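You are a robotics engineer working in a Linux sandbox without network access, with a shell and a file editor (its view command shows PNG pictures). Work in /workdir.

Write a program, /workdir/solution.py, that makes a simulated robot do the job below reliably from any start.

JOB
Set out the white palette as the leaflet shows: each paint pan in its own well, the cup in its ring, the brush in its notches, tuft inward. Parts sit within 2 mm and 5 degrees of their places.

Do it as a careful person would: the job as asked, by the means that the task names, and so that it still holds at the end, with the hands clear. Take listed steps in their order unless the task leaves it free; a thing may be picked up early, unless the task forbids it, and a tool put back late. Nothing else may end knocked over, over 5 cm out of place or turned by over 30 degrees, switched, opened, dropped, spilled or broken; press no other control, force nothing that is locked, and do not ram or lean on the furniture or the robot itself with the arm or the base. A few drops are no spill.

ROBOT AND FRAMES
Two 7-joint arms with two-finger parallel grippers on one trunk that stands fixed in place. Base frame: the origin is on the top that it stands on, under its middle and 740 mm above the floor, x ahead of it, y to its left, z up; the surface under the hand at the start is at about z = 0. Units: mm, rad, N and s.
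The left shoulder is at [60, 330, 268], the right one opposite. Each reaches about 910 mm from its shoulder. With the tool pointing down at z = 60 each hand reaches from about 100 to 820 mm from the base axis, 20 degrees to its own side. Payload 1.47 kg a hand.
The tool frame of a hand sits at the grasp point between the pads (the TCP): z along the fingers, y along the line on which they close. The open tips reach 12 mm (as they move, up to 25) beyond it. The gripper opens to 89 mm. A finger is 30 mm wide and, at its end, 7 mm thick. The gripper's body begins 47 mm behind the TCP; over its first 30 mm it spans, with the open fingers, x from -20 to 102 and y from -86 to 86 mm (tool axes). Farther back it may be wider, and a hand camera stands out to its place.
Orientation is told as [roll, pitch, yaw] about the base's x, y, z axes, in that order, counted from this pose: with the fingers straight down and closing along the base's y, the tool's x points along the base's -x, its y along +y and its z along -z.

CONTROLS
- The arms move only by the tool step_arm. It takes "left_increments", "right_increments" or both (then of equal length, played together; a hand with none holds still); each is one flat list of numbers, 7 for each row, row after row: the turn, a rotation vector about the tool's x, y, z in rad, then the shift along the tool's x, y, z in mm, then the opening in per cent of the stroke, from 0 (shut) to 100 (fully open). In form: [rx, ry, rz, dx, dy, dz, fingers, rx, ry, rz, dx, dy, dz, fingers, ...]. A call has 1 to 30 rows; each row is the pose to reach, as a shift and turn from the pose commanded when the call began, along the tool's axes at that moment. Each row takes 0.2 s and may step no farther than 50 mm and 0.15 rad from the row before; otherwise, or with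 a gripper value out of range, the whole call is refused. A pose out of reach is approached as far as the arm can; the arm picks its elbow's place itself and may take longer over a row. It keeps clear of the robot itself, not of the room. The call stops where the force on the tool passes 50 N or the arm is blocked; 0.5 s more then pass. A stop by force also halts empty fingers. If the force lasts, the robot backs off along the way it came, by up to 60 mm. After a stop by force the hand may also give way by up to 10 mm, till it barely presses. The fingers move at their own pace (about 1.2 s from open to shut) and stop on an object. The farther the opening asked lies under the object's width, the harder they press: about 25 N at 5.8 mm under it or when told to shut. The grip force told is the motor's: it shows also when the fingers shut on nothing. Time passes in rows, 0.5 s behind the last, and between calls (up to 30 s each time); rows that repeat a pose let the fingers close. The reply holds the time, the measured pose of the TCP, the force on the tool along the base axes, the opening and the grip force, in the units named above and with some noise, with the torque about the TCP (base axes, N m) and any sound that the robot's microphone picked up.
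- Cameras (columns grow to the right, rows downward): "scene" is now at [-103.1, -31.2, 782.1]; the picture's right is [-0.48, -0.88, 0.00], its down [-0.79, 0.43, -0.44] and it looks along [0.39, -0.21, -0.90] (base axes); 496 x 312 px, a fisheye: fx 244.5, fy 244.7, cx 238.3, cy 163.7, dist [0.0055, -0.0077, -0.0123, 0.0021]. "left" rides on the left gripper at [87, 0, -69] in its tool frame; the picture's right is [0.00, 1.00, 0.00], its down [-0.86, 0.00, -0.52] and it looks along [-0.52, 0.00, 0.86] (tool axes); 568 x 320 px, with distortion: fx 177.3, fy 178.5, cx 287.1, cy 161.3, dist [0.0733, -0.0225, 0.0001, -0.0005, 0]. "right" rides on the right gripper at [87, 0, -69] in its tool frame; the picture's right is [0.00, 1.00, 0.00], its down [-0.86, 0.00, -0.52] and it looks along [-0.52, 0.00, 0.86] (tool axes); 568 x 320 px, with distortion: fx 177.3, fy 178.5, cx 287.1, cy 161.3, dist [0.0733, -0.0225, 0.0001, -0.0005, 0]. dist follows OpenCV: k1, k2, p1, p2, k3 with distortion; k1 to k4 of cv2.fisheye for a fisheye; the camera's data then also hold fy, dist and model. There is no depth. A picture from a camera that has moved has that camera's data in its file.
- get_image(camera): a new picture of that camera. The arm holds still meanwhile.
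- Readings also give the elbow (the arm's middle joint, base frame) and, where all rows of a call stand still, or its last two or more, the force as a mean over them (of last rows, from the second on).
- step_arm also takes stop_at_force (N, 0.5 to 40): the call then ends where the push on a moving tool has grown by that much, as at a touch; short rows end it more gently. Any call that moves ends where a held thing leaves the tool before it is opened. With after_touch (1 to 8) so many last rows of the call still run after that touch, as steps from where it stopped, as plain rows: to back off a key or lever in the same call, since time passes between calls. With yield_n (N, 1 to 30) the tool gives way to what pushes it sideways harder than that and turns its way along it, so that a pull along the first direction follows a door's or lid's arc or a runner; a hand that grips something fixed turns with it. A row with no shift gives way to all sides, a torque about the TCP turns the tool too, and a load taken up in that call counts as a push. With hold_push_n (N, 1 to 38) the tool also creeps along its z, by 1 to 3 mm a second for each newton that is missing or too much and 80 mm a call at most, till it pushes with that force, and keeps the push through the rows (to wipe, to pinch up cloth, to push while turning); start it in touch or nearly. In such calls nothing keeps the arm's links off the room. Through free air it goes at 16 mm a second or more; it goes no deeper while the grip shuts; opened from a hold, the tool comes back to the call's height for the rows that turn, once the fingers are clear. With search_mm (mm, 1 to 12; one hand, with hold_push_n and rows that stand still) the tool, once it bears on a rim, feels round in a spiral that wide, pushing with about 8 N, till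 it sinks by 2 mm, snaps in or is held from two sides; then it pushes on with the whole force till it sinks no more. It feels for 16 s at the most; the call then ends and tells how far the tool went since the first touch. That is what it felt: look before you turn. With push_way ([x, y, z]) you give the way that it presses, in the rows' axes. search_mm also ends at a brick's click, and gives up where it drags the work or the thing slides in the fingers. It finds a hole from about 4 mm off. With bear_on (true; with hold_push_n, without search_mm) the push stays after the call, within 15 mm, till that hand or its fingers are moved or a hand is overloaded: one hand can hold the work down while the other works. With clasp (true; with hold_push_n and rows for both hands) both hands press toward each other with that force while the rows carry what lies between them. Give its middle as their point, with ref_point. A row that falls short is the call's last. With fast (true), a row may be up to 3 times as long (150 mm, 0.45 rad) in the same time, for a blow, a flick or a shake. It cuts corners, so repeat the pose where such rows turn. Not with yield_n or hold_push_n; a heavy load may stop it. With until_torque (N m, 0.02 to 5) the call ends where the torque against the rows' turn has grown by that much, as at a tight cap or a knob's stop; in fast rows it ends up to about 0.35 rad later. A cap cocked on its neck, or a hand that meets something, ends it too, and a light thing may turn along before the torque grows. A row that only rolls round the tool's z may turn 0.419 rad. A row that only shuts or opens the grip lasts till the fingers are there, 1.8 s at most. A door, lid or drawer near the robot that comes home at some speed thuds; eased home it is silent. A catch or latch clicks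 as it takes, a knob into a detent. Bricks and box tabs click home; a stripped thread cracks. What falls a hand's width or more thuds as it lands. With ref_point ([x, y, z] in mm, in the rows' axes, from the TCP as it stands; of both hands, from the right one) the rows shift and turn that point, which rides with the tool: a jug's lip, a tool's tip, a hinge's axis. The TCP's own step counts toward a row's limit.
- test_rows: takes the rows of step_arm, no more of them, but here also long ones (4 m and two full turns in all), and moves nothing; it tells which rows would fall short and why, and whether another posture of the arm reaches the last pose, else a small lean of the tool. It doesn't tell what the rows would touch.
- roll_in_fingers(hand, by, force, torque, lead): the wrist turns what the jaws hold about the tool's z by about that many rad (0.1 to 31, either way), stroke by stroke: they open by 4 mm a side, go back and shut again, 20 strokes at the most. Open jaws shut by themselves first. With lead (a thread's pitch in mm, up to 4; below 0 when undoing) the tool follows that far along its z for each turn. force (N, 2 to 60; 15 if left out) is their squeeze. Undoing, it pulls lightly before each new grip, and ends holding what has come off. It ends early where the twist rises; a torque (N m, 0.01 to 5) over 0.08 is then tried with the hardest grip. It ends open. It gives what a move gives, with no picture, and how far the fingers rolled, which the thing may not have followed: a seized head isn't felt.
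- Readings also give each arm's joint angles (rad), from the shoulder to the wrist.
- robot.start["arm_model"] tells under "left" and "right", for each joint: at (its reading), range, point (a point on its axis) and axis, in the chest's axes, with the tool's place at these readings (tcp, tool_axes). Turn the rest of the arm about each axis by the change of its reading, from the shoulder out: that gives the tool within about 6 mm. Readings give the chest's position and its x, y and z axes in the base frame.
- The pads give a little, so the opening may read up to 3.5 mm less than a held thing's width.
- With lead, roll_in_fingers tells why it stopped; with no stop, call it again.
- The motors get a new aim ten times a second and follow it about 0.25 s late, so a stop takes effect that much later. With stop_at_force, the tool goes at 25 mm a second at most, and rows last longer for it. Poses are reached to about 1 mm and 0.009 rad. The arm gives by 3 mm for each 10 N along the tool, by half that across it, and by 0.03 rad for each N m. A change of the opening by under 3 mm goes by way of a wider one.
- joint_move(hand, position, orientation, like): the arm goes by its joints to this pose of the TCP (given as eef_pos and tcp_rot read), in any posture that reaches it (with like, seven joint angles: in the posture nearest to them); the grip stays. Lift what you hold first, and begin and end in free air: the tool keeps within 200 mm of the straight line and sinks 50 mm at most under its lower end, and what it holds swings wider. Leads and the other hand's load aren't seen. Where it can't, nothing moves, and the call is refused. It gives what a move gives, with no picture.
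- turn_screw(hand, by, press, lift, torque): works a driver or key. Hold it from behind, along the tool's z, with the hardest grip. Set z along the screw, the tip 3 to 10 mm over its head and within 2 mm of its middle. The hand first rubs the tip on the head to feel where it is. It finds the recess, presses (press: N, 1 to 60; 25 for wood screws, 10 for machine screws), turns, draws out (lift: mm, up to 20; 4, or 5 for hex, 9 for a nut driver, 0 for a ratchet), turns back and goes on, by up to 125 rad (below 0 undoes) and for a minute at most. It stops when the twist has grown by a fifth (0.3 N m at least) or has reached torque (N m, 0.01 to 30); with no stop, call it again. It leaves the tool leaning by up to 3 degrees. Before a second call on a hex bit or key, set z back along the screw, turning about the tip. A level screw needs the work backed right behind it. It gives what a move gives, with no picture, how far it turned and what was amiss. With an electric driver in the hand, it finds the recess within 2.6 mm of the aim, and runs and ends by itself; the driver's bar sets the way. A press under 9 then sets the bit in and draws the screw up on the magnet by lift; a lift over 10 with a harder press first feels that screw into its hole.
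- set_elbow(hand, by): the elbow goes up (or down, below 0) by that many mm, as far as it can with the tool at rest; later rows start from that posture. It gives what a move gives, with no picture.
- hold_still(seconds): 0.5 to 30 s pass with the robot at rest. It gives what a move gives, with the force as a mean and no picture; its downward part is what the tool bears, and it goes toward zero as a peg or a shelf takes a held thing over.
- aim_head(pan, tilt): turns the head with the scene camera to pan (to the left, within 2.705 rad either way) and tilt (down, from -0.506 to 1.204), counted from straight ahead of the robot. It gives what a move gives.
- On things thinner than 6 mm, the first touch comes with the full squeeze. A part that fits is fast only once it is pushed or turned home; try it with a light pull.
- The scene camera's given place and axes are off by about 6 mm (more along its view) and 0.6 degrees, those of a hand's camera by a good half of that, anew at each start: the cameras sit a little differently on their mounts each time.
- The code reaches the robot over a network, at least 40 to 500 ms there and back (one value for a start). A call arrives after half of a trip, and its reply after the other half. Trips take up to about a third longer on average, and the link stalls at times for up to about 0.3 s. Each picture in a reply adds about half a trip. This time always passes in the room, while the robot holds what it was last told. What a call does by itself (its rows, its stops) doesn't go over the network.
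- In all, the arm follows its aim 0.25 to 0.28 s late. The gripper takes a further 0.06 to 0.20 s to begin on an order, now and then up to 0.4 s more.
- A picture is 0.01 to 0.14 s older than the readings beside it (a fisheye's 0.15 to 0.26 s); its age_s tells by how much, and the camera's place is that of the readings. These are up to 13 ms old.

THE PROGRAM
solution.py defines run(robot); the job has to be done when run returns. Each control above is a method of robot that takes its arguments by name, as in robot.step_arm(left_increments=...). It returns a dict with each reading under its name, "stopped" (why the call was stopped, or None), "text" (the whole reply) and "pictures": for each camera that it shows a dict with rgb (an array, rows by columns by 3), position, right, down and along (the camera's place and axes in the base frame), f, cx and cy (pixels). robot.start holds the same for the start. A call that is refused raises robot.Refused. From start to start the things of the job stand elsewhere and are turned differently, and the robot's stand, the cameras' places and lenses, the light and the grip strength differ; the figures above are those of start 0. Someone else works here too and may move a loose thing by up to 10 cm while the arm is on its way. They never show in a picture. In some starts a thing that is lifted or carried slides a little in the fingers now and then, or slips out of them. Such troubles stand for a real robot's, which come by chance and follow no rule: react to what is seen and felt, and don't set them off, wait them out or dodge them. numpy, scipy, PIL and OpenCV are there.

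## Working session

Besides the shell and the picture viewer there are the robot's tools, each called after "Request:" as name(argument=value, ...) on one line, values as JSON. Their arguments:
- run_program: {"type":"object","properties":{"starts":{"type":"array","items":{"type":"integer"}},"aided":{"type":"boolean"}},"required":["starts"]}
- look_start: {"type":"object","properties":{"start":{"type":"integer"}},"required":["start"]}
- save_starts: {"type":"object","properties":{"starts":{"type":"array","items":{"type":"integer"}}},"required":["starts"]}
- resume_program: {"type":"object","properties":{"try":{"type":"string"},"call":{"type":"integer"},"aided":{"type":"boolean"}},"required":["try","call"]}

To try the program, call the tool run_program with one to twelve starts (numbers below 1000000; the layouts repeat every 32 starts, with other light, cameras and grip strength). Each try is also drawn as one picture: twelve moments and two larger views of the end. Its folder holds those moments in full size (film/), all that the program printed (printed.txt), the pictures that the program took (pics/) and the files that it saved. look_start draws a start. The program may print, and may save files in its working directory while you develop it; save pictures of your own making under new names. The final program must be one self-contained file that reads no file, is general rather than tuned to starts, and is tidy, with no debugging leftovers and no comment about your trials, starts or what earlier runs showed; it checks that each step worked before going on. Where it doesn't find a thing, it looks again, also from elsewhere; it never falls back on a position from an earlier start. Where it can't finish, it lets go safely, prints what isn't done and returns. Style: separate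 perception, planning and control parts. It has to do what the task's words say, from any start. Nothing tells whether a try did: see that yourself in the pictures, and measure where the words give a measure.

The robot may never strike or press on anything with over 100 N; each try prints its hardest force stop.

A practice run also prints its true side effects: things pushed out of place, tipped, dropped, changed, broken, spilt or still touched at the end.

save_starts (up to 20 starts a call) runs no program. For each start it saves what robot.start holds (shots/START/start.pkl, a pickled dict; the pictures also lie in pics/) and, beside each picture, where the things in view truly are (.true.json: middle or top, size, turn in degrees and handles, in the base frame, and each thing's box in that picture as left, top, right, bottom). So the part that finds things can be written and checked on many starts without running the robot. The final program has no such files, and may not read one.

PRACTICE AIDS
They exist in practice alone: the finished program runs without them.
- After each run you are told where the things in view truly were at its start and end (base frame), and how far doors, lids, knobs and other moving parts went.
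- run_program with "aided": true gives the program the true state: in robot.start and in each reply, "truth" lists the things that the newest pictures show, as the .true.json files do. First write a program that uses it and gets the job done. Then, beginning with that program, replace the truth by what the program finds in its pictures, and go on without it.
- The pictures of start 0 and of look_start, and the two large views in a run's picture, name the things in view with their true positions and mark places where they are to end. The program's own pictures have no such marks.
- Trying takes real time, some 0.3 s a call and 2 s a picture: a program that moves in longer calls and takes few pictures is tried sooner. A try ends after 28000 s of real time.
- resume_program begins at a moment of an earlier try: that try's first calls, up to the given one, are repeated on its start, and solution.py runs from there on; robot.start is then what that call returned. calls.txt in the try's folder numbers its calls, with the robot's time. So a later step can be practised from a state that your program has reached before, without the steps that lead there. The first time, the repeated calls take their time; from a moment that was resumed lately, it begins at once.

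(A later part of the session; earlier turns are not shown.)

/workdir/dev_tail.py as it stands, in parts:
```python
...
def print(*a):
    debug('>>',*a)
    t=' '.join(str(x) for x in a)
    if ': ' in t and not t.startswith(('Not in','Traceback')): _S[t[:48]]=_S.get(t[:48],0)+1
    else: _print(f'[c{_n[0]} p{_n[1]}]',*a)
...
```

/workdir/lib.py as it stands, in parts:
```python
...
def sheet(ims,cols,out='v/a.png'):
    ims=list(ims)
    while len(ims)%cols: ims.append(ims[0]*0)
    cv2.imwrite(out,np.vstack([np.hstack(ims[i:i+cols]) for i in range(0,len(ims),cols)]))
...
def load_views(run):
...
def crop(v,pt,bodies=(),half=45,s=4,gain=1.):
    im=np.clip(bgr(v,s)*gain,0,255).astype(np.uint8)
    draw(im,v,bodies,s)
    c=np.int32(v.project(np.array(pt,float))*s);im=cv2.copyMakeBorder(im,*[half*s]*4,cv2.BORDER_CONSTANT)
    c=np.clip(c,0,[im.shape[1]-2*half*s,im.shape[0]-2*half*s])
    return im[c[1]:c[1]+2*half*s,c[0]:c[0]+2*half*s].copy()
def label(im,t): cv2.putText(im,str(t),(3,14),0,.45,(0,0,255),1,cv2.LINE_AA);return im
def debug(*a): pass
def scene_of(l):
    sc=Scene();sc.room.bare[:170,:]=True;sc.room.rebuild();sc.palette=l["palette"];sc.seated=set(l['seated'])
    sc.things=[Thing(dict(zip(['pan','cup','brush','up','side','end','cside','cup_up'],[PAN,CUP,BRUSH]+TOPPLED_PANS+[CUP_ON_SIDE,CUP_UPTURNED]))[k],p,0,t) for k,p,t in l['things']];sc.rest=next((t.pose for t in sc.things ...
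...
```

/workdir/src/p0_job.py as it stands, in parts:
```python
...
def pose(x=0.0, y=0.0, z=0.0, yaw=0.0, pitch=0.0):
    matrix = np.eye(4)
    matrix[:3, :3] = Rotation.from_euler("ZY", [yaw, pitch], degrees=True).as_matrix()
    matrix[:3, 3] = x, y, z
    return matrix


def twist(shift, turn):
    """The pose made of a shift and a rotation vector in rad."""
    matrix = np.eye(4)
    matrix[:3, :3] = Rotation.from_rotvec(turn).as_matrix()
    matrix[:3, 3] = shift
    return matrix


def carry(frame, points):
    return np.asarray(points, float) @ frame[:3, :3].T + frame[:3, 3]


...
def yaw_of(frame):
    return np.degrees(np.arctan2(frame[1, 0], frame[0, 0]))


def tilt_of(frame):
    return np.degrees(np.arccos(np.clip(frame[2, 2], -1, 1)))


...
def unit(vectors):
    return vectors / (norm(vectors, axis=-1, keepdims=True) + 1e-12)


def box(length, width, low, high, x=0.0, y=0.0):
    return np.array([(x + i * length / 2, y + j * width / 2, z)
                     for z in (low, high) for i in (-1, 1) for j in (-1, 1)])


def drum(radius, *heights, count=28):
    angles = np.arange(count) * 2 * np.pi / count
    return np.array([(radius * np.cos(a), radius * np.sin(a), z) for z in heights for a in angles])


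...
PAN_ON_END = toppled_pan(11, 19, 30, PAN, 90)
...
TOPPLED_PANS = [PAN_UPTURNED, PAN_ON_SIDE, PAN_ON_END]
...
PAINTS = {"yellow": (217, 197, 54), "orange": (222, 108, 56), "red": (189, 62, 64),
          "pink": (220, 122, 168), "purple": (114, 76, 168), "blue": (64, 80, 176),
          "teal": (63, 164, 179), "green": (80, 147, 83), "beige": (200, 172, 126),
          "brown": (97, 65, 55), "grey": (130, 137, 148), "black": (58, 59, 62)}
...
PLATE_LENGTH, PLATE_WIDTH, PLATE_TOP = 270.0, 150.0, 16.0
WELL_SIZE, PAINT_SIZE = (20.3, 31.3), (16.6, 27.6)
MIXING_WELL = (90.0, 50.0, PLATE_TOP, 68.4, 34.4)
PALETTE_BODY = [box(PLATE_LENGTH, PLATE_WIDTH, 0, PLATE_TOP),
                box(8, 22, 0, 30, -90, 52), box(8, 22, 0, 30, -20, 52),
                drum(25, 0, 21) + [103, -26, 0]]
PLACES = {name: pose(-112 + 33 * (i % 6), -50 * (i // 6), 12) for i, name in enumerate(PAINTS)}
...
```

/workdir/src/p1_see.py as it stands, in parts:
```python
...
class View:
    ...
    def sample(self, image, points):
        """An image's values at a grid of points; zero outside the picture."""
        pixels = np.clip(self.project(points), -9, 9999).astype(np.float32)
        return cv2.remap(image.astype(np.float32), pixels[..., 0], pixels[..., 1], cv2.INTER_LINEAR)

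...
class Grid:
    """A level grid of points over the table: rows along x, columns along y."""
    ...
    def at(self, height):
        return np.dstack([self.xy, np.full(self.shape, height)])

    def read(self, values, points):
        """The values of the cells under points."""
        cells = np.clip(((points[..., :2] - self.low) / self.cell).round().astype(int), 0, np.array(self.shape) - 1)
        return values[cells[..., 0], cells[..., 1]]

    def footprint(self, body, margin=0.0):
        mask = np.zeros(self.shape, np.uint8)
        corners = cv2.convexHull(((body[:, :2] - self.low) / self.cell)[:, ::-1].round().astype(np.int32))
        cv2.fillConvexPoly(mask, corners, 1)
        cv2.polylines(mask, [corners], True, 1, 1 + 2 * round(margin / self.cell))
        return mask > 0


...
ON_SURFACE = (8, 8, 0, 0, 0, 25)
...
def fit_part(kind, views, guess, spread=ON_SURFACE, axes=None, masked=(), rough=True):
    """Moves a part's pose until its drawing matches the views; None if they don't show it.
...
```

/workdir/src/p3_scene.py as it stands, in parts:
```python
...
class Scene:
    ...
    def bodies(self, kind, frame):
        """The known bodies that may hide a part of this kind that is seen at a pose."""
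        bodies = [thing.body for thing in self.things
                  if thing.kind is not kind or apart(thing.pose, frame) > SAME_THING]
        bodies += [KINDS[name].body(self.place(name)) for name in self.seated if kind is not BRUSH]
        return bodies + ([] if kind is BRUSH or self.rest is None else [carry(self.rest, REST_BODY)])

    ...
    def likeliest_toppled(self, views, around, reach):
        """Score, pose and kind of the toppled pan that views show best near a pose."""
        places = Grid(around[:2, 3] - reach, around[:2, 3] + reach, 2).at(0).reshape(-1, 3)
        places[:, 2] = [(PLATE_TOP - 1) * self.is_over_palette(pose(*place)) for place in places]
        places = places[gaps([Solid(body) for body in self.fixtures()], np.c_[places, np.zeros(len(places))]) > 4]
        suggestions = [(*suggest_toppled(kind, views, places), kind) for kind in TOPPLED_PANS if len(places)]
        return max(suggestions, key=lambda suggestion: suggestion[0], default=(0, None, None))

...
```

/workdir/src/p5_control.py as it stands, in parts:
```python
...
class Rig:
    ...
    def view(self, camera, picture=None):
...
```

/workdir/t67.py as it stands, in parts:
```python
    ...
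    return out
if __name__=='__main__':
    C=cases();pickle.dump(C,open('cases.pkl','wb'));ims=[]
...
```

```bash
cd /workdir; cat > t70.py <<'EOF'
from lib import *
import re
out=[]
def aimed(v): 
    a=v.axes[2];return v.origin+a*(16-v.origin[2])/a[2]
def add(run,L,p):
    ls=L[p-3:p];pt=aimed(ls[-1]['v'])
    ls=[l for l in ls if l['cam']!='scene' and norm(aimed(l['v'])-pt)<12]
    if len(ls)<2: return
    l=ls[-1];T={}
    for m in L[max(0,p-3):p+1]:
        for t in m.get('truth') or []: T[t['name']]=t
    if not T: return
    top=[t for t in T.values() if 'pan' in t['name'] and t['tilt']>50 and abs(np.array(t['centre'])-pt)[:2].max()<46]
    loose=[t for t in T.values() if 'pan' in t['name'] and t['name'].split()[0] not in l['seated']]
    out.append(dict(run=run,p=p,views=[m['v'] for m in ls],l={k:l[k] for k in('palette','seated','things')},top=top,at=pt,loose=loose))
    print(len(out)-1,run,p,len(ls),pt.round(),[(t['name'][:6],t['centre'],t['tilt']) for t in top])
for run in sorted(os.listdir('runs')):
    f=f'runs/{run}/debug.txt'
    if not os.path.exists(f): continue
    ps=[int(m.group(1)) for m in re.finditer(r'p(\d+)\] toppled',open(f).read())]
    ps=ps[:9]
    ps+={'046_start69':[4,8,16,30],'047_start73':[5,9,13,17,21,25],'048_start79':[4,8,12,16,22]}.get(run,[])
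    if ps:
        L=load_views(run)
        for p in ps: add(run,L,p)
for c in out:
    for v in c['views']: v.picture={k:x for k,x in v.picture.items()}
pickle.dump(out,open('cases2.pkl','wb'))
EOF
python t70.py
```

```text
0 019_start9 5 3 [186. 137.  16.] [('brown ', [184.0, 137.0, 6.0], 180)]
1 020_start9 10 3 [320. -12.  16.] []
2 020_start9 24 3 [-80. 243.  16.] []
3 020_start9 27 3 [488. 253.  16.] []
4 020_start9 30 3 [143.  96.  16.] []
5 020_start9 45 3 [419. 141.  16.] []
6 020_start9 57 3 [234. 177.  16.] []
7 020_start9 74 3 [ 497. -147.   16.] []
8 020_start9 77 3 [339. -11.  16.] []
9 020_start9 98 3 [-76. 215.  16.] []
10 021_start9 4 3 [327.  -5.  16.] []
11 021_start9 17 3 [327. -22.  16.] []
12 022_start9 8 3 [268.  45.  16.] [('black ', [239.0, 37.0, 22.0], 180)]
13 024_start2 39 3 [300. 476.  16.] [('purple', [298.0, 477.0, 6.0], 180)]
14 028_start34 65 3 [283. 534.  16.] [('grey p', [283.0, 534.0, 6.0], 180)]
15 028_start6 31 3 [299. -74.  16.] [('orange', [295.0, -74.0, 6.0], 180)]
16 028_start6 63 3 [217. -12.  16.] []
17 028_start6 69 3 [387. -95.  16.] [('teal p', [388.0, -96.0, 10.0], 90)]
18 028_start6 84 3 [411. 126.  16.] [('beige ', [441.0, 104.0, 10.0], 90)]
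19 028_start6 88 3 [440. 106.  16.] [('beige ', [441.0, 104.0, 10.0], 90)]
20 028_start6 92 3 [440. 105.  16.] [('beige ', [441.0, 104.0, 10.0], 90)]
21 028_start6 96 3 [440. 106.  16.] [('beige ', [441.0, 104.0, 10.0], 90)]
22 028_start6 100 3 [441. 107.  16.] [('beige ', [441.0, 104.0, 10.0], 90)]
23 028_start6 104 3 [440. 105.  16.] [('beige ', [441.0, 104.0, 10.0], 90)]
24 029_start6 4 3 [411. 126.  16.] [('beige ', [441.0, 104.0, 10.0], 90)]
25 029_start6 10 3 [441. 105.  16.] [('beige ', [447.0, 90.0, 10.0], 90)]
26 036_start33 47 3 [ 287. -127.   16.] []
27 036_start33 108 3 [ 462. -556.   16.] []
28 036_start33 111 3 [340.  67.  16.] []
29 036_start33 114 3 [338. -17.  16.] []
30 036_start33 117 3 [246.  68.  16.] []
31 036_start33 120 3 [244. -15.  16.] []
32 036_start33 123 3 [150.  69.  16.] []
33 036_start33 126 3 [148. -14.  16.] []
34 036_start33 169 2 [ 462. -555.   16.] []
35 036_start36 51 3 [168.  79.  16.] [('teal p', [168.0, 76.0, 6.0], 180)]
36 036_start37 47 3 [ 409. -132.   16.] [('teal p', [410.0, -131.0, 10.0], 90)]
37 036_start38 27 3 [332. 484.  16.] []
38 036_start40 26 3 [ 48. 666.  16.] []
39 040_start33 13 3 [221. 194.  16.] [('pink p', [223.0, 196.0, 6.0], 180)]
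40 040_start33 24 3 [277. 186.  16.] [('pink p', [274.0, 184.0, 6.0], 180)]
41 042_start75 26 3 [329. 579.  16.] [('yellow', [333.0, 594.0, 26.0], 164)]
42 042_start75 48 3 [447. 289.  16.] []
43 042_start75 57 3 [372. 390.  16.] []
44 042_start75 60 3 [288. 385.  16.] []
45 042_start75 63 3 [369. 485.  16.] []
46 042_start75 66 3 [283. 481.  16.] []
47 042_start75 69 3 [363. 579.  16.] [('yellow', [333.0, 594.0, 26.0], 164)]
48 042_start75 72 3 [278. 575.  16.] []
49 042_start75 152 3 [329. 581.  16.] [('yellow', [337.0, 596.0, 25.0], 166)]
50 046_start69 21 3 [347. 155.  16.] []
51 046_start69 4 3 [224. 167.  16.] [('blue p', [233.0, 174.0, 31.0], 90)]
52 046_start69 8 3 [181.  26.  16.] [('teal p', [224.0, 38.0, 22.0], 180)]
53 046_start69 16 3 [118.  15.  16.] [('beige ', [148.0, -3.0, 25.0], 151)]
54 046_start69 30 3 [140. 214.  16.] [('grey p', [154.0, 209.0, 24.0], 93)]
55 047_start73 5 3 [260. -31.  16.] [('blue p', [254.0, -22.0, 33.0], 100)]
56 047_start73 9 3 [284. 190.  16.] [('teal p', [316.0, 175.0, 26.0], 133)]
57 047_start73 13 3 [229. 129.  16.] [('green ', [230.0, 114.0, 26.0], 90)]
58 047_start73 17 3 [334.  95.  16.] [('beige ', [293.0, 109.0, 26.0], 140)]
59 047_start73 21 3 [216.  45.  16.] [('brown ', [231.0, 29.0, 22.0], 180)]
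60 047_start73 25 3 [304.  12.  16.] [('grey p', [325.0, -26.0, 18.0], 180)]
61 048_start79 4 3 [266. -67.  16.] [('blue p', [268.0, -72.0, 26.0], 90)]
62 048_start79 8 3 [292.  63.  16.] [('teal p', [260.0, 38.0, 22.0], 180)]
63 048_start79 12 3 [261. 114.  16.] [('green ', [260.0, 134.0, 26.0], 90)]
64 048_start79 16 3 [359.  72.  16.] [('beige ', [348.0, 63.0, 28.0], 148)]
65 048_start79 22 3 [287. -59.  16.] [('blue p', [267.0, -84.0, 26.0], 90), ('grey p', [271.0, -36.0, 22.0], 180)]
```

```bash
cd /workdir; cat > t71.py <<'EOF'
from lib import *
C=pickle.load(open('cases2.pkl','rb'))
SLOPES=np.array(sorted(itertools.product([0,-.25,.25,-.55,.55,-1,1],repeat=2),key=norm))[:-12]
def relief(sc,grid):
    heights=np.zeros(grid.shape)
    levels=[PALETTE_BODY[0],*PALETTE_BODY[1:],drum(20.5,PLATE_TOP)+PLACES['cup'][:3,3]*[1,1,0],box(*MIXING_WELL[3:],0,12,*MIXING_WELL[:2])]
    levels+=[box(*WELL_SIZE,0,12,*PLACES[n][:2,3]) for n in PAINTS]
    for body in [carry(sc.palette,b) for b in levels]+sc.bodies(None,sc.palette):
        heights[grid.footprint(body)]=body[:,2].max()
    return heights
def lattice(kind,counts,margin,z):
    x,y,_=kind.shape.max(axis=0)+margin
    return np.array([(a,b,z) for a in np.linspace(-x,x,counts[0]) for b in np.linspace(-y,y,counts[1])])
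def resting(kind,grid,heights,places,yaw):
    foot=lattice(kind,(5,7),-1.5,0)
    under=grid.read(heights,places[:,None]+carry(pose(yaw=yaw),foot)).astype(np.float32)
    levels=(under[:,None]-(SLOPES@foot[:,:2].T).astype(np.float32)).max(axis=2)
    best=(levels+1.5*norm(SLOPES,axis=1)).argmin(axis=1)
    turns=np.array([twist(0,np.arctan(norm(s))*unit(np.array([s[1],-s[0],0]))) for s in SLOPES])
    frames=pose(yaw=yaw)@turns[best]
    frames[:,:3,3]=np.c_[places[:,:2],levels[np.arange(len(best)),best]]
    return frames
def spread_over(frames,points): return points@frames[:,:3,:3].transpose(0,2,1)+frames[:,None,:3,3]
M=1.8;S=.08;U=.05
def seam(kind,view,frames):
    x,y,z=kind.shape.max(axis=0)
    def levels(points): return view.sample(view.paleness,spread_over(frames,np.array(points)))
    inner,outer=(levels([p for sign in(-1,1) for side in(0,1) for share in(-.75,-.25,.25,.75) for p in [[(sign*(x+m),share*y,z),(share*x,sign*(y+m),z)][side]]]) for m in(-M,M))
    step=(inner-outer)/S
    edges=np.clip(np.maximum(step,-.5*step),0,1).mean(axis=1)
    face=levels(lattice(kind,(3,5),-2.5,z))
    rough=abs(face-np.median(face,axis=1,keepdims=True)).mean(axis=1)
    dark=np.clip(np.log(140)-np.median(face,axis=1),0,None)
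    return edges-np.clip(rough/U-.2,0,1)*.5-2*dark
def score(kind,views,frames):
    return np.mean([np.concatenate([seam(kind,v,frames[i:i+20000]) for i in range(0,len(frames),20000)]) for v in views],axis=0)
rng=np.random.default_rng(0)
def polish(kind,views,frame):
    top=pose(z=kind.top)
    for scale in(1,1,.6,.6,.3):
        d=rng.normal(0,scale,(300,6))*[1.2,1.2,1.5,.12,.12,.07]
        ch=np.tile(np.eye(4),(300,1,1));ch[:,:3,:3]=Rotation.from_rotvec(d[:,3:]).as_matrix();ch[:,:3,3]=d[:,:3]
        fr=frame@top@ch@inv(top);s=score(kind,views,fr)
        m=d[np.argsort(-s)[:10]].mean(axis=0);frame=frame@top@twist(m[:3],m[3:])@inv(top)
    return score(kind,views,frame[None])[0],frame
def likeliest(sc,views,at,reach=48,K=4):
    grid=Grid(at[:2]-reach-25,at[:2]+reach+25,1);H=relief(sc,grid)
    places=Grid(at[:2]-reach,at[:2]+reach,2).at(0).reshape(-1,3)
    out=[]
    for kind in TOPPLED_PANS:
        fr=np.concatenate([resting(kind,grid,H,places,yaw) for yaw in range(0,180,12)])
        s=score(kind,views,fr)
        for k in range(K):
            i=s.argmax();out.append((*polish(kind,views,fr[i]),kind,s[i]))
            s[norm(fr[:,:3,3]-fr[i,:3,3],axis=1)<6]=-9
    return sorted(out,key=lambda o:-o[0])
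def scene(c):
    sc=scene_of(c['l'])
    sc.things=[t for t in sc.things if not any(norm(t.pose[:2,3]-o['centre'][:2])<15 for o in c['top'])]
    return sc
if __name__=='__main__':
  from multiprocessing import Pool
  def one(i):
    c=C[i];sc=scene(c);t0=time.time();o=likeliest(sc,c['views'],c['at']);s,f,k,s0=o[0]
    ctr=carry(f,[0,0,k.top/2]);e=min([(round(norm(ctr-t['centre']),1),t['tilt']) for t in c['top']],default=None)
    near=min([round(norm(ctr-t['centre'])) for t in c['loose']],default=None)
    old=sc.likeliest_toppled(c['views'],pose(*c['at']),48)[0]
    return f"{i} {c['run']} old {old:.2f} new {s:.2f} ({s0:.2f}) k{TOPPLED_PANS.index(k)} tilt {tilt_of(f):.0f} z {ctr[2]:.0f} err {e and (float(e[0]),e[1])} near {near} {time.time()-t0:.1f}s",[label(crop(v,ctr,[carry(f,k.layers[1])],half=26,s=3),f'{i} {s:.2f}') for v in c['views'][:1]]
  with Pool(4) as p: R=p.map(one,range(len(C)))
  print('\n'.join(r[0] for r in R));sheet([im for r in R for im in r[1]],11)
EOF
nproc; OMP_NUM_THREADS=1 python t71.py
```

```text
2
0 019_start9 old 1.00 new 0.82 (0.63) k0 tilt 12 z 6 err (1.3, 180) near 1 8.1s
1 020_start9 old 0.55 new 0.54 (0.37) k1 tilt 19 z 21 err None near 20 9.5s
2 020_start9 old 0.46 new 0.10 (-0.04) k2 tilt 28 z 16 err None near 491 10.2s
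3 020_start9 old 0.58 new 0.59 (0.49) k2 tilt 30 z 18 err None near 318 7.5s
4 020_start9 old 0.41 new -0.02 (-0.47) k0 tilt 4 z 11 err None near 219 8.0s
5 020_start9 old 0.39 new -0.02 (-0.06) k2 tilt 13 z 17 err None near 178 5.4s
6 020_start9 old 0.72 new 0.41 (0.37) k2 tilt 7 z 39 err None near 227 4.3s
7 020_start9 old 0.66 new 0.80 (0.69) k2 tilt 13 z 20 err None near 153 9.2s
8 020_start9 old 0.49 new 0.58 (0.37) k0 tilt 27 z 19 err None near 2 8.1s
9 020_start9 old 0.45 new 0.19 (-0.02) k2 tilt 4 z 21 err None near 468 8.8s
10 021_start9 old 0.55 new 0.53 (0.38) k0 tilt 22 z 18 err None near 43 8.9s
11 021_start9 old 0.54 new 0.51 (0.35) k1 tilt 12 z 20 err None near 21 4.5s
12 022_start9 old 0.97 new 0.90 (0.66) k0 tilt 8 z 22 err (1.1, 180) near 1 6.2s
13 024_start2 old 1.00 new 0.90 (0.88) k0 tilt 10 z 5 err (0.9, 180) near 1 5.4s
14 028_start34 old 1.00 new 0.91 (0.58) k0 tilt 7 z 5 err (1.5, 180) near 2 8.5s
15 028_start6 old 1.00 new 0.95 (0.88) k0 tilt 11 z 5 err (1.2, 180) near 1 9.3s
16 028_start6 old 0.35 new -0.43 (-0.47) k2 tilt 16 z 17 err None near 42 10.1s
17 028_start6 old 1.00 new 0.97 (0.94) k1 tilt 8 z 9 err (2.8, 90) near 3 10.9s
18 028_start6 old 1.00 new 0.90 (0.49) k1 tilt 31 z 11 err (4.8, 90) near 5 9.5s
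19 028_start6 old 1.00 new 0.85 (0.60) k1 tilt 5 z 10 err (1.4, 90) near 1 10.5s
20 028_start6 old 1.00 new 0.81 (0.53) k1 tilt 16 z 10 err (3.2, 90) near 3 8.2s
21 028_start6 old 1.00 new 0.83 (0.50) k1 tilt 11 z 10 err (2.3, 90) near 2 8.3s
22 028_start6 old 1.00 new 0.85 (0.54) k1 tilt 10 z 10 err (2.2, 90) near 2 9.3s
23 028_start6 old 1.00 new 0.80 (0.50) k1 tilt 3 z 10 err (0.3, 90) near 0 5.2s
24 029_start6 old 1.00 new 0.90 (0.46) k1 tilt 35 z 12 err (5.5, 90) near 5 7.3s
25 029_start6 old 1.00 new 0.82 (0.61) k1 tilt 2 z 10 err (0.9, 90) near 1 4.9s
26 036_start33 old 0.53 new -0.32 (-0.60) k0 tilt 7 z 17 err None near 101 6.5s
27 036_start33 old 0.64 new 0.60 (0.48) k2 tilt 25 z 15 err None near 979 7.9s
28 036_start33 old 0.70 new 0.46 (0.36) k2 tilt 18 z 35 err None near 341 5.6s
29 036_start33 old 0.62 new 0.46 (0.33) k2 tilt 14 z 40 err None near 394 9.0s
30 036_start33 old 0.68 new 0.56 (0.50) k2 tilt 12 z 29 err None near 307 9.6s
31 036_start33 old 0.60 new 0.47 (0.38) k1 tilt 17 z 23 err None near 348 7.6s
32 036_start33 old 0.62 new 0.49 (0.38) k2 tilt 28 z 52 err None near 314 6.0s
33 036_start33 old 0.57 new 0.55 (0.49) k2 tilt 28 z 33 err None near 330 6.5s
34 036_start33 old 0.69 new 0.68 (0.57) k1 tilt 14 z 8 err None near 943 4.3s
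35 036_start36 old 1.00 new 0.92 (0.78) k0 tilt 3 z 6 err (1.0, 180) near 1 8.8s
36 036_start37 old 1.00 new 0.92 (0.77) k1 tilt 4 z 10 err (0.7, 90) near 1 9.4s
37 036_start38 old 0.48 new -0.33 (-0.42) k2 tilt 25 z 19 err None near 95 8.1s
38 036_start40 old 0.45 new -0.33 (-0.43) k2 tilt 12 z 15 err None near 39 8.5s
39 040_start33 old 1.00 new 0.92 (0.84) k0 tilt 10 z 5 err (0.9, 180) near 1 8.8s
40 040_start33 old 1.00 new 0.98 (0.20) k0 tilt 2 z 6 err (0.7, 180) near 1 8.8s
41 042_start75 old 0.54 new 0.78 (0.70) k0 tilt 21 z 25 err (0.9, 164) near 1 6.2s
42 042_start75 old 0.65 new 0.63 (0.45) k1 tilt 12 z 8 err None near 166 10.0s
43 042_start75 old 0.56 new 0.54 (0.45) k2 tilt 13 z 31 err None near 184 8.0s
44 042_start75 old 0.49 new 0.58 (0.46) k2 tilt 24 z 31 err None near 149 7.8s
45 042_start75 old 0.52 new 0.64 (0.50) k2 tilt 8 z 33 err None near 129 8.8s
46 042_start75 old 0.52 new 0.53 (0.45) k2 tilt 20 z 33 err None near 81 9.6s
47 042_start75 old 0.57 new 0.53 (0.46) k2 tilt 4 z 27 err (78.5, 164) near 79 7.3s
48 042_start75 old 0.54 new 0.52 (0.36) k2 tilt 18 z 35 err None near 41 9.7s
49 042_start75 old 0.54 new 0.80 (0.31) k0 tilt 18 z 24 err (0.8, 166) near 1 9.9s
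50 046_start69 old 0.31 new -0.22 (-0.33) k2 tilt 23 z 16 err None near 76 8.4s
51 046_start69 old 0.54 new 0.82 (0.76) k1 tilt 6 z 30 err (0.8, 90) near 1 5.8s
52 046_start69 old 1.00 new 0.90 (0.86) k0 tilt 5 z 21 err (1.3, 180) near 1 10.1s
53 046_start69 old 0.95 new 0.93 (0.78) k0 tilt 35 z 26 err (1.3, 151) near 1 7.7s
54 046_start69 old 0.98 new 0.91 (0.85) k1 tilt 13 z 22 err (2.3, 93) near 2 10.5s
55 047_start73 old 0.52 new 0.81 (0.55) k2 tilt 16 z 34 err (2.5, 100) near 3 9.7s
56 047_start73 old 0.70 new 0.79 (0.52) k1 tilt 23 z 25 err (2.2, 133) near 2 5.7s
57 047_start73 old 0.87 new 0.95 (0.75) k1 tilt 16 z 25 err (2.0, 90) near 2 4.3s
58 047_start73 old 0.57 new 0.55 (0.51) k1 tilt 43 z 28 err (2.1, 140) near 2 5.6s
59 047_start73 old 0.98 new 0.98 (0.86) k0 tilt 9 z 21 err (1.7, 180) near 2 4.9s
60 047_start73 old 0.76 new 0.99 (0.84) k0 tilt 5 z 16 err (2.1, 180) near 2 9.8s
61 048_start79 old 0.61 new 0.79 (0.63) k1 tilt 11 z 25 err (2.9, 90) near 3 4.3s
62 048_start79 old 0.95 new 0.96 (0.78) k0 tilt 6 z 21 err (0.9, 180) near 1 3.8s
63 048_start79 old 0.85 new 0.90 (0.81) k1 tilt 16 z 25 err (1.8, 90) near 2 3.5s
64 048_start79 old 0.60 new 0.57 (0.51) k0 tilt 26 z 29 err (2.7, 148) near 3 3.5s
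65 048_start79 old 0.99 new 0.93 (0.87) k0 tilt 4 z 21 err (1.6, 180) near 2 5.6s
```

```bash
cd /workdir; cat > t72.py <<'EOF'
from t71 import *
import t71
M=2.0;S=.08;U=.08
def seam(kind,view,frames):
    x,y,z=kind.shape.max(axis=0)
    def levels(points): return view.sample(view.paleness,spread_over(frames,np.array(points)))
    inner,outer=(levels([p for sign in(-1,1) for side in(0,1) for share in(-.7,-.25,.25,.7) for p in [[(sign*(x+m),share*y,z),(share*x,sign*(y+m),z)][side]]]) for m in(-M,M))
    middle=np.median(inner,axis=1,keepdims=True)
    step=(inner-outer)/S
    edges=np.clip(np.maximum(step,-.4*step),0,1)
    even=np.clip(1.5-abs(inner-middle)/U,0,1)
    dark=np.clip(np.log(140)-middle[:,0],0,None)
    return (edges*even).mean(axis=1)-2*dark
t71.seam=seam
def likeliest(sc,views,at,reach=48,K=3):
    grid=Grid(at[:2]-reach-25,at[:2]+reach+25,1);H=relief(sc,grid)
    places=Grid(at[:2]-reach,at[:2]+reach,2).at(0).reshape(-1,3)
    out=[]
    for kind in TOPPLED_PANS:
        fr=np.concatenate([resting(kind,grid,H,places,yaw) for yaw in range(0,180,12)])
        s=score(kind,views,fr)
        for k in range(K):
            i=s.argmax();out.append((s[i],fr[i],kind))
            s[norm(fr[:,:3,3]-fr[i,:3,3],axis=1)<6]=-9
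    out.sort(key=lambda o:-o[0]);res=[]
    for s,f,k in out[:3]:
        fit=fit_part(k,views,f,(8,8,10,10,10,25),rough=False)
        if fit: res.append((score(k,views,fit.pose[None])[0],fit.pose,k,s,fit,f))
    return sorted(res,key=lambda o:-o[0]),out[0]
if __name__=='__main__':
  from multiprocessing import Pool
  def one(i):
    c=C[i];sc=scene(c);t0=time.time();o,b=likeliest(sc,c['views'],c['at']);s,f,k,s0,fit,f0=o[0]
    def err(f,k):
        ctr=carry(f,[0,0,k.top/2]);return min([(float(round(norm(ctr-t['centre']),1)),t['tilt']) for t in c['top']],default=None)
    ctr=carry(f,[0,0,k.top/2])
    return f"{i} new {s:.2f} ({s0:.2f}) k{TOPPLED_PANS.index(k)} tilt {tilt_of(f):.0f} ({tilt_of(f0):.0f}) z {ctr[2]:.0f} err {err(f,k)} fit {fit.score:.2f} | raw {b[0]:.2f} k{TOPPLED_PANS.index(b[2])} t{tilt_of(b[1]):.0f} {err(b[1],b[2])}",[label(crop(v,ctr,[carry(f,k.layers[1])],half=26,s=3),f'{i} {s:.2f}') for v in c['views'][:1]]
  I=[0,1,3,7,8,12,13,17,18,19,20,24,25,27,30,33,34,36,40]+list(range(41,50))+list(range(51,66))
  with Pool(2) as p: R=p.map(one,I)
  print('\n'.join(r[0] for r in R));sheet([im for r in R for im in r[1]],9)
EOF
time OMP_NUM_THREADS=1 python t72.py
```

```text
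0 new 0.80 (0.69) k0 tilt 5 (0) z 5 err (1.3, 180) fit 0.96 | raw 0.69 k0 t0 (0.6, 180)
1 new 0.44 (0.50) k1 tilt 42 (0) z 24 err None fit 0.80 | raw 0.51 k1 t0 None
3 new 0.51 (0.53) k2 tilt 12 (0) z 14 err None fit 0.53 | raw 0.56 k2 t0 None
7 new 0.68 (0.65) k2 tilt 12 (0) z 19 err None fit 0.75 | raw 0.65 k2 t0 None
8 new 0.43 (0.51) k2 tilt 18 (0) z 23 err None fit 0.67 | raw 0.51 k0 t14 None
12 new 0.86 (0.53) k0 tilt 2 (19) z 22 err (0.8, 180) fit 0.94 | raw 0.80 k0 t0 (1.0, 180)
13 new 0.91 (0.91) k0 tilt 1 (0) z 5 err (1.0, 180) fit 0.99 | raw 0.91 k0 t0 (0.8, 180)
17 new 0.93 (0.29) k1 tilt 7 (0) z 8 err (1.8, 90) fit 0.97 | raw 0.87 k1 t0 (1.4, 90)
18 new 0.82 (0.65) k1 tilt 17 (0) z 9 err (2.8, 90) fit 0.93 | raw 0.65 k1 t0 (0.5, 90)
19 new 0.68 (0.64) k1 tilt 11 (0) z 9 err (2.6, 90) fit 0.93 | raw 0.64 k1 t0 (1.0, 90)
20 new 0.71 (0.56) k1 tilt 9 (0) z 8 err (2.3, 90) fit 0.93 | raw 0.56 k1 t0 (1.3, 90)
24 new 0.86 (0.65) k1 tilt 18 (0) z 9 err (2.7, 90) fit 0.93 | raw 0.65 k1 t0 (0.8, 90)
25 new 0.76 (0.58) k1 tilt 14 (0) z 9 err (2.0, 90) fit 0.94 | raw 0.58 k1 t0 (1.0, 90)
27 new 0.38 (0.64) k1 tilt 7 (0) z 16 err None fit 0.86 | raw 0.64 k1 t0 None
30 new 0.58 (0.55) k2 tilt 24 (31) z 32 err None fit 0.62 | raw 0.61 k2 t0 None
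33 new 0.49 (0.57) k0 tilt 47 (0) z 10 err None fit 0.75 | raw 0.58 k2 t0 None
34 new 0.50 (0.57) k0 tilt 8 (0) z 6 err None fit 0.78 | raw 0.70 k1 t0 None
36 new 0.86 (0.70) k1 tilt 3 (0) z 9 err (1.3, 90) fit 0.98 | raw 0.70 k1 t0 (1.1, 90)
40 new 0.98 (0.91) k0 tilt 4 (0) z 5 err (1.2, 180) fit 0.98 | raw 0.91 k0 t0 (1.0, 180)
41 new 0.72 (0.68) k0 tilt 17 (14) z 25 err (1.1, 164) fit 0.84 | raw 0.68 k0 t14 (1.3, 164)
42 new 0.51 (0.58) k1 tilt 11 (0) z 14 err None fit 0.91 | raw 0.62 k2 t0 None
43 new 0.45 (0.52) k2 tilt 25 (0) z 31 err None fit 0.65 | raw 0.53 k2 t14 None
44 new 0.47 (0.51) k2 tilt 12 (0) z 31 err None fit 0.65 | raw 0.51 k2 t0 None
45 new 0.48 (0.60) k2 tilt 6 (0) z 35 err None fit 0.54 | raw 0.60 k2 t0 None
46 new 0.56 (0.59) k2 tilt 5 (0) z 29 err None fit 0.66 | raw 0.59 k2 t0 None
47 new 0.40 (0.51) k2 tilt 5 (0) z 28 err (76.0, 164) fit 0.61 | raw 0.53 k2 t14 (75.8, 164)
48 new 0.43 (0.52) k0 tilt 32 (0) z 16 err None fit 0.90 | raw 0.53 k0 t14 None
49 new 0.80 (0.76) k0 tilt 15 (14) z 25 err (0.4, 166) fit 0.81 | raw 0.76 k0 t14 (1.2, 166)
51 new 0.87 (0.75) k1 tilt 2 (0) z 29 err (1.8, 90) fit 0.87 | raw 0.75 k1 t0 (1.0, 90)
52 new 0.94 (0.94) k0 tilt 4 (0) z 22 err (1.0, 180) fit 0.82 | raw 0.94 k0 t0 (0.8, 180)
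53 new 0.98 (0.84) k0 tilt 27 (29) z 26 err (0.8, 151) fit 0.97 | raw 0.84 k0 t29 (0.4, 151)
54 new 0.90 (0.85) k1 tilt 10 (14) z 21 err (2.7, 93) fit 0.84 | raw 0.85 k1 t14 (1.4, 93)
55 new 0.76 (0.57) k2 tilt 14 (14) z 34 err (2.3, 100) fit 0.68 | raw 0.60 k2 t0 (5.0, 100)
56 new 0.75 (0.71) k0 tilt 36 (45) z 27 err (1.3, 133) fit 0.91 | raw 0.71 k0 t45 (4.4, 133)
57 new 0.87 (0.75) k1 tilt 5 (0) z 26 err (1.2, 90) fit 0.73 | raw 0.75 k1 t0 (1.7, 90)
58 new 0.39 (0.46) k2 tilt 6 (0) z 37 err (24.7, 140) fit 0.65 | raw 0.46 k2 t0 (26.1, 140)
59 new 0.95 (0.87) k0 tilt 3 (0) z 22 err (1.0, 180) fit 0.85 | raw 0.87 k0 t0 (1.6, 180)
60 new 1.00 (0.54) k0 tilt 3 (14) z 16 err (2.0, 180) fit 0.89 | raw 0.82 k0 t0 (0.8, 180)
61 new 0.79 (0.55) k1 tilt 5 (14) z 25 err (1.2, 90) fit 0.86 | raw 0.69 k1 t0 (1.3, 90)
62 new 0.96 (0.72) k0 tilt 4 (19) z 21 err (1.1, 180) fit 0.95 | raw 0.85 k0 t0 (1.3, 180)
63 new 0.89 (0.78) k1 tilt 10 (0) z 25 err (1.6, 90) fit 0.81 | raw 0.78 k1 t0 (0.7, 90)
64 new 0.52 (0.62) k0 tilt 38 (29) z 26 err (5.9, 148) fit 0.86 | raw 0.62 k0 t29 (3.3, 148)
65 new 0.95 (0.89) k0 tilt 3 (0) z 21 err (1.1, 180) fit 0.92 | raw 0.89 k0 t0 (1.5, 180)
real	0m59.626s
user	1m38.286s
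sys	0m9.035s
```

```bash
cd /workdir; cat > t73.py <<'EOF'
from t71 import *
def feats(kind,view,frames):
    x,y,z=kind.shape.max(axis=0)
    def levels(points): return np.concatenate([view.sample(view.paleness,spread_over(frames[i:i+20000],np.array(points))) for i in range(0,len(frames),20000)])
    inner,outer=(levels([p for sign in(-1,1) for side in(0,1) for share in(-.7,-.25,.25,.7) for p in [[(sign*(x+m),share*y,z),(share*x,sign*(y+m),z)][side]]]) for m in(-2,2.2))
    face=levels(lattice(kind,(3,4),-3.5,z))
    return inner,outer,face
def V(i,o,f):
    d=i-o;mid=np.median(f,axis=1,keepdims=True);dark=np.clip(np.log(140)-mid[:,0],0,None)
    rough=np.clip(abs(f-mid)/.08,0,1).mean(1)
    r={}
    r['old']=np.clip(d/.1,-2,1).mean(1)
    r['s.06']=np.clip(d/.06,-1,1).mean(1)
    r['s.06r']=r['s.06']-.5*rough-2*dark
    a=np.clip(np.maximum(d,-.4*d)/.06,0,1).mean(1)
    r['abs r']=a-.5*rough-2*dark
    r['abs R']=a-rough-2*dark
    e=np.clip(d/.05,-1,1).reshape(len(d),4,4).mean(2);e=np.maximum(e,-.5*e)
    r['edge r']=e.mean(1)-.5*rough-2*dark
    r['edge R']=e.mean(1)-rough-2*dark
    r['pos r']=np.clip(d/.06,0,1).mean(1)-.5*rough-2*dark
    return r
def one(n):
    c=C[n];sc=scene(c);at=c['at'];reach=48
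    grid=Grid(at[:2]-reach-25,at[:2]+reach+25,1);H=relief(sc,grid)
    places=Grid(at[:2]-reach,at[:2]+reach,2).at(0).reshape(-1,3);T={};F={}
    for kind in TOPPLED_PANS:
        fr=np.concatenate([resting(kind,grid,H,places,yaw) for yaw in range(0,180,12)])
        R=[V(*feats(kind,v,fr)) for v in c['views']]
        ctr=spread_over(fr,np.array([[0,0,kind.top/2]]))[:,0]
        dist=np.min([norm(ctr-t['centre'],axis=1) for t in c['top']]+[np.full(len(ctr),99)],axis=0)
        far=np.min([norm(ctr[:,:2]-t['centre'][:2],axis=1) for t in c['loose']]+[np.full(len(ctr),99)],axis=0)>18
        for k in R[0]:
            s=np.mean([r[k] for r in R],axis=0)-.1*(kind is PAN_ON_END)
            T[k]=max(T.get(k,-9),s[dist<5].max(initial=-9));F[k]=max(F.get(k,-9),s[far].max())
    return n,T,F
if __name__=='__main__':
  from multiprocessing import Pool
  with Pool(2) as p: R=p.map(one,range(len(C)))
  P=[r for r in R if C[r[0]]['top']]
  print('case  ',' '.join(f'{r[0]:3d}' for r in P))
  for k in R[0][1]:
    print(f'{k:6s}',' '.join(f'{max(r[1][k]*100,-99):3.0f}' for r in P))
    print('      false',[(r[0],round(r[2][k]*100)) for r in sorted(R,key=lambda r:-r[2][k])[:8]])
EOF
time OMP_NUM_THREADS=1 python t73.py
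```

```text
case     0  12  13  14  15  17  18  19  20  21  22  23  24  25  35  36  39  40  41  47  49  51  52  53  54  55  56  57  58  59  60  61  62  63  64  65
old    100  97 100 100 100 100 100 100 100 100 100 100 100 100 100 100 100 100  75  52  79  84 100 100  98  71  79  88  72  97  99  85  93  85  66  99
      false [(34, 69), (51, 67), (7, 66), (12, 66), (42, 65), (23, 65), (27, 64), (20, 64)]
s.06   100  98 100 100 100 100 100 100 100 100 100 100 100 100 100 100 100 100  74  53  79  87 100 100  99  74  83  93  76  99  99  89  96  85  71 100
      false [(34, 73), (12, 72), (22, 71), (42, 71), (51, 71), (7, 70), (29, 69), (53, 69)]
s.06r   81  85  88  87  90  93  87  88  84  83  85  83  87  86  90  90  87  93  66 -10  70  75  85  90  85  64  61  87  42  91  92  73  86  76  52  89
      false [(34, 65), (27, 59), (42, 56), (7, 53), (57, 53), (21, 52), (51, 51), (22, 51)]
abs r   81  85  88  87  90  93  87  88  84  83  85  83  87  86  90  90  87  93  76  40  79  81  85  90  85  66  73  89  61  91  92  79  88  85  62  89
      false [(34, 66), (52, 63), (27, 63), (7, 63), (51, 62), (42, 61), (57, 61), (21, 60)]
abs R   63  72  76  75  80  86  75  76  68  66  71  66  73  72  80  79  74  86  67  10  69  72  71  80  72  56  61  84  35  83  86  64  80  76  43  82
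      false [(34, 59), (27, 57), (7, 56), (21, 54), (42, 53), (19, 52), (20, 52), (22, 51)]
edge r  81  85  88  87  90  93  87  88  84  83  85  83  87  86  90  90  87  93  71  13  72  76  85  90  86  65  68  88  49  92  93  74  87  86  62  89
      false [(34, 67), (21, 60), (27, 59), (22, 58), (19, 58), (42, 58), (20, 57), (7, 56)]
edge R  63  73  76  75  80  86  75  76  68  66  71  66  73  72  80  79  74  86  63 -18  63  64  71  80  72  55  56  83  21  84  86  58  81  77  43  81
      false [(34, 59), (21, 54), (27, 53), (20, 52), (19, 52), (7, 52), (22, 51), (25, 50)]
pos r   81  85  88  87  90  93  87  88  84  83  85  83  87  86  90  90  87  93  73  19  76  79  85  90  85  66  69  89  51  91  92  76  87  82  59  89
      false [(34, 66), (27, 62), (42, 58), (21, 57), (57, 57), (7, 56), (22, 56), (20, 55)]
real	1m30.277s
user	2m28.060s
sys	0m15.413s
```

```bash
cd /workdir; cat > t74.py <<'EOF'
from t71 import *
import t71
def seam(kind,view,frames):
    x,y,z=kind.shape.max(axis=0)
    inner,outer=(view.sample(view.paleness,spread_over(frames,np.array([p for sign in(-1,1) for share in(-.7,-.25,.25,.7) for p in [(sign*(x+m),share*y,z),(share*x,sign*(y+m),z)]]))) for m in(-2,2.2))
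    return np.clip((inner-outer)/.1,-2,1).mean(1)
t71.seam=seam
def best(kind,views,grid,H,at,reach,cell,yaws):
    places=Grid(at[:2]-reach,at[:2]+reach+.01,cell).at(0).reshape(-1,3)
    fr=np.concatenate([resting(kind,grid,H,places,yaw) for yaw in yaws]);s=score(kind,views,fr)-.1*(kind is PAN_ON_END)
    return s.max(),fr[s.argmax()]
def one(n):
    c=C[n];sc=scene(c);at=c['at'];reach=48;views=c['views']
    grid=Grid(at[:2]-reach-25,at[:2]+reach+25,1);H=relief(sc,grid);out=[]
    for kind in TOPPLED_PANS:
        s0,f0=best(kind,views,grid,H,at,48,2,range(0,180,12))
        s,f=best(kind,views,grid,H,f0[:3,3],2,.5,yaw_of(f0)+np.arange(-9,10,3))
        out.append((s,f,kind,s0))
    s,f,k,s0=max(out,key=lambda o:o[0])
    fit=fit_part(k,views,f,ON_SURFACE,rough=False)
    def err(f):
        ctr=carry(f,[0,0,k.top/2]);return min([(float(round(norm(ctr-t['centre']),1)),t['tilt']) for t in c['top']],default=None)
    ctr=carry(f,[0,0,k.top/2])
    return f"{n} {s:.2f} ({s0:.2f}) k{TOPPLED_PANS.index(k)} t{tilt_of(f):.0f} z{ctr[2]:.0f} err {err(f)} | fit {score(k,views,fit.pose[None])[0]:.2f} {fit.score:.2f} {err(fit.pose)} {fit.colours[-1].round()} {[round(float(seam(k,v,f[None])[0]),2) for v in views]}",[label(crop(v,ctr if n!=47 else c['top'][0]['centre'],[carry(f,k.layers[1])],half=26,s=3),f'{n} {s:.2f}') for v in c['views']]
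if __name__=='__main__':
  from multiprocessing import Pool
  I=[0,1,3,7,8,12,17,19,27,28,29,30,31,32,33,34]+list(range(41,50))+list(range(51,66))
  with Pool(2) as p: R=p.map(one,I)
  print('\n'.join(r[0] for r in R));sheet([im for n,r in zip(I,R) for im in r[1] if n in(7,34,42,28,41,47,55,56,58,64,61,51)],9)
EOF
time OMP_NUM_THREADS=1 python t74.py
```

```text
0 1.00 (1.00) k0 t0 z5 err (1.3, 180) | fit 1.00 0.96 (0.9, 180) [173. 173. 174.] [1.0, 1.0, 1.0]
1 0.52 (0.50) k2 t0 z27 err None | fit 0.40 0.61 None [173. 175. 174.] [0.68, 0.63, 0.55]
3 0.59 (0.58) k0 t0 z6 err None | fit 0.19 0.88 None [166. 168. 164.] [0.5, 0.61, 0.66]
7 0.69 (0.66) k1 t0 z9 err None | fit 0.45 0.94 None [189. 187. 184.] [0.68, 0.7, 0.69]
8 0.55 (0.52) k1 t0 z26 err None | fit -0.23 0.50 None [200. 204. 204.] [0.67, 0.37, 0.59]
12 0.98 (0.97) k0 t0 z22 err (2.5, 180) | fit 0.97 0.94 (0.8, 180) [186. 187. 188.] [1.0, 1.0, 0.95]
17 1.00 (1.00) k1 t0 z10 err (2.1, 90) | fit 1.00 0.96 (1.1, 90) [188. 193. 196.] [1.0, 1.0, 1.0]
19 1.00 (1.00) k1 t0 z9 err (0.6, 90) | fit 1.00 0.89 (0.8, 90) [194. 191. 192.] [1.0, 1.0, 1.0]
27 0.65 (0.64) k1 t0 z10 err None | fit 0.61 0.83 None [178. 177. 173.] [0.64, 0.71, 0.61]
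28 0.60 (0.60) k0 t14 z25 err None | fit 0.35 0.57 None [177. 179. 175.] [0.76, 0.62, 0.41]
29 0.64 (0.60) k1 t0 z26 err None | fit 0.52 0.54 None [168. 169. 169.] [0.76, 0.5, 0.66]
30 0.61 (0.56) k0 t14 z25 err None | fit 0.53 0.65 None [154. 158. 158.] [0.71, 0.48, 0.64]
31 0.69 (0.60) k0 t29 z24 err None | fit -0.23 0.62 None [146. 146. 148.] [0.72, 0.93, 0.41]
32 0.62 (0.60) k0 t0 z22 err None | fit 0.48 0.77 None [155. 155. 155.] [0.7, 0.66, 0.51]
33 0.60 (0.56) k1 t0 z22 err None | fit -0.28 0.49 None [154. 155. 156.] [0.36, 0.64, 0.79]
34 0.69 (0.69) k1 t0 z10 err None | fit 0.61 0.89 None [177. 175. 173.] [0.67, 0.7]
41 0.76 (0.75) k0 t14 z25 err (1.7, 164) | fit 0.76 0.84 (1.6, 164) [183. 183. 181.] [1.0, 0.69, 0.61]
42 0.67 (0.65) k1 t0 z9 err None | fit 0.55 0.90 None [185. 187. 185.] [0.46, 0.81, 0.76]
43 0.55 (0.51) k1 t0 z26 err None | fit 0.25 0.61 None [62. 81. 73.] [0.48, 0.79, 0.39]
44 0.58 (0.49) k1 t0 z26 err None | fit -0.20 0.53 None [184. 186. 186.] [0.46, 0.6, 0.68]
45 0.52 (0.50) k1 t0 z26 err None | fit 0.10 0.71 None [173. 177. 175.] [0.62, 0.79, 0.15]
46 0.51 (0.47) k0 t0 z22 err None | fit 0.24 0.85 None [203. 209. 210.] [0.61, 0.63, 0.3]
47 0.59 (0.52) k0 t14 z25 err (2.5, 164) | fit 0.56 0.84 (1.9, 164) [187. 188. 186.] [0.87, 0.29, 0.62]
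48 0.62 (0.61) k0 t0 z18 err None | fit 0.36 0.70 None [174. 168. 174.] [0.62, 0.53, 0.72]
49 0.82 (0.79) k0 t14 z25 err (0.6, 166) | fit 0.81 0.82 (0.7, 166) [182. 180. 177.] [1.0, 0.71, 0.76]
51 0.88 (0.84) k1 t0 z30 err (0.8, 90) | fit 0.87 0.84 (1.1, 90) [212. 211. 217.] [0.93, 1.0, 0.71]
52 1.00 (1.00) k0 t0 z22 err (1.1, 180) | fit 1.00 0.84 (0.7, 180) [196. 198. 200.] [1.0, 1.0, 1.0]
53 1.00 (1.00) k0 t29 z26 err (1.9, 151) | fit 1.00 0.96 (0.7, 151) [205. 202. 206.] [1.0, 1.0, 1.0]
54 0.98 (0.98) k1 t14 z25 err (1.4, 93) | fit 0.97 0.77 (1.4, 93) [209. 209. 211.] [0.95, 1.0, 1.0]
55 0.72 (0.71) k2 t0 z31 err (5.0, 100) | fit 0.75 0.67 (3.8, 100) [195. 196. 200.] [1.0, 0.76, 0.71]
56 0.90 (0.79) k0 t45 z28 err (2.0, 133) | fit 0.83 0.92 (3.0, 133) [203. 199. 197.] [0.83, 0.98, 0.9]
57 0.93 (0.88) k1 t0 z26 err (1.2, 90) | fit 0.92 0.73 (0.6, 90) [197. 198. 196.] [0.98, 0.88, 0.93]
58 0.79 (0.72) k1 t45 z28 err (2.8, 140) | fit 0.73 0.87 (2.2, 140) [222. 207. 217.] [0.97, 0.97, 0.44]
59 0.99 (0.97) k0 t0 z22 err (0.8, 180) | fit 0.95 0.84 (1.1, 180) [184. 187. 186.] [1.0, 0.97, 1.0]
60 1.00 (0.99) k0 t0 z18 err (1.1, 180) | fit 1.00 0.86 (0.9, 180) [191. 193. 193.] [1.0, 1.0, 1.0]
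61 0.86 (0.85) k1 t0 z26 err (1.5, 90) | fit 0.86 0.84 (1.3, 90) [193. 193. 195.] [0.79, 0.89, 0.89]
62 0.98 (0.93) k0 t0 z22 err (1.6, 180) | fit 0.95 0.94 (0.5, 180) [193. 195. 195.] [0.97, 1.0, 0.96]
63 0.89 (0.85) k1 t0 z26 err (1.2, 90) | fit 0.86 0.78 (0.8, 90) [200. 194. 195.] [0.73, 1.0, 0.94]
64 0.71 (0.66) k0 t29 z30 err (2.6, 148) | fit 0.56 0.86 (3.9, 148) [221. 220. 225.] [0.98, 0.64, 0.5]
65 0.99 (0.99) k0 t0 z22 err (1.5, 180) | fit 0.98 0.92 (0.9, 180) [202. 195. 199.] [1.0, 1.0, 0.98]
real	0m46.497s
user	1m18.334s
sys	0m10.783s
```

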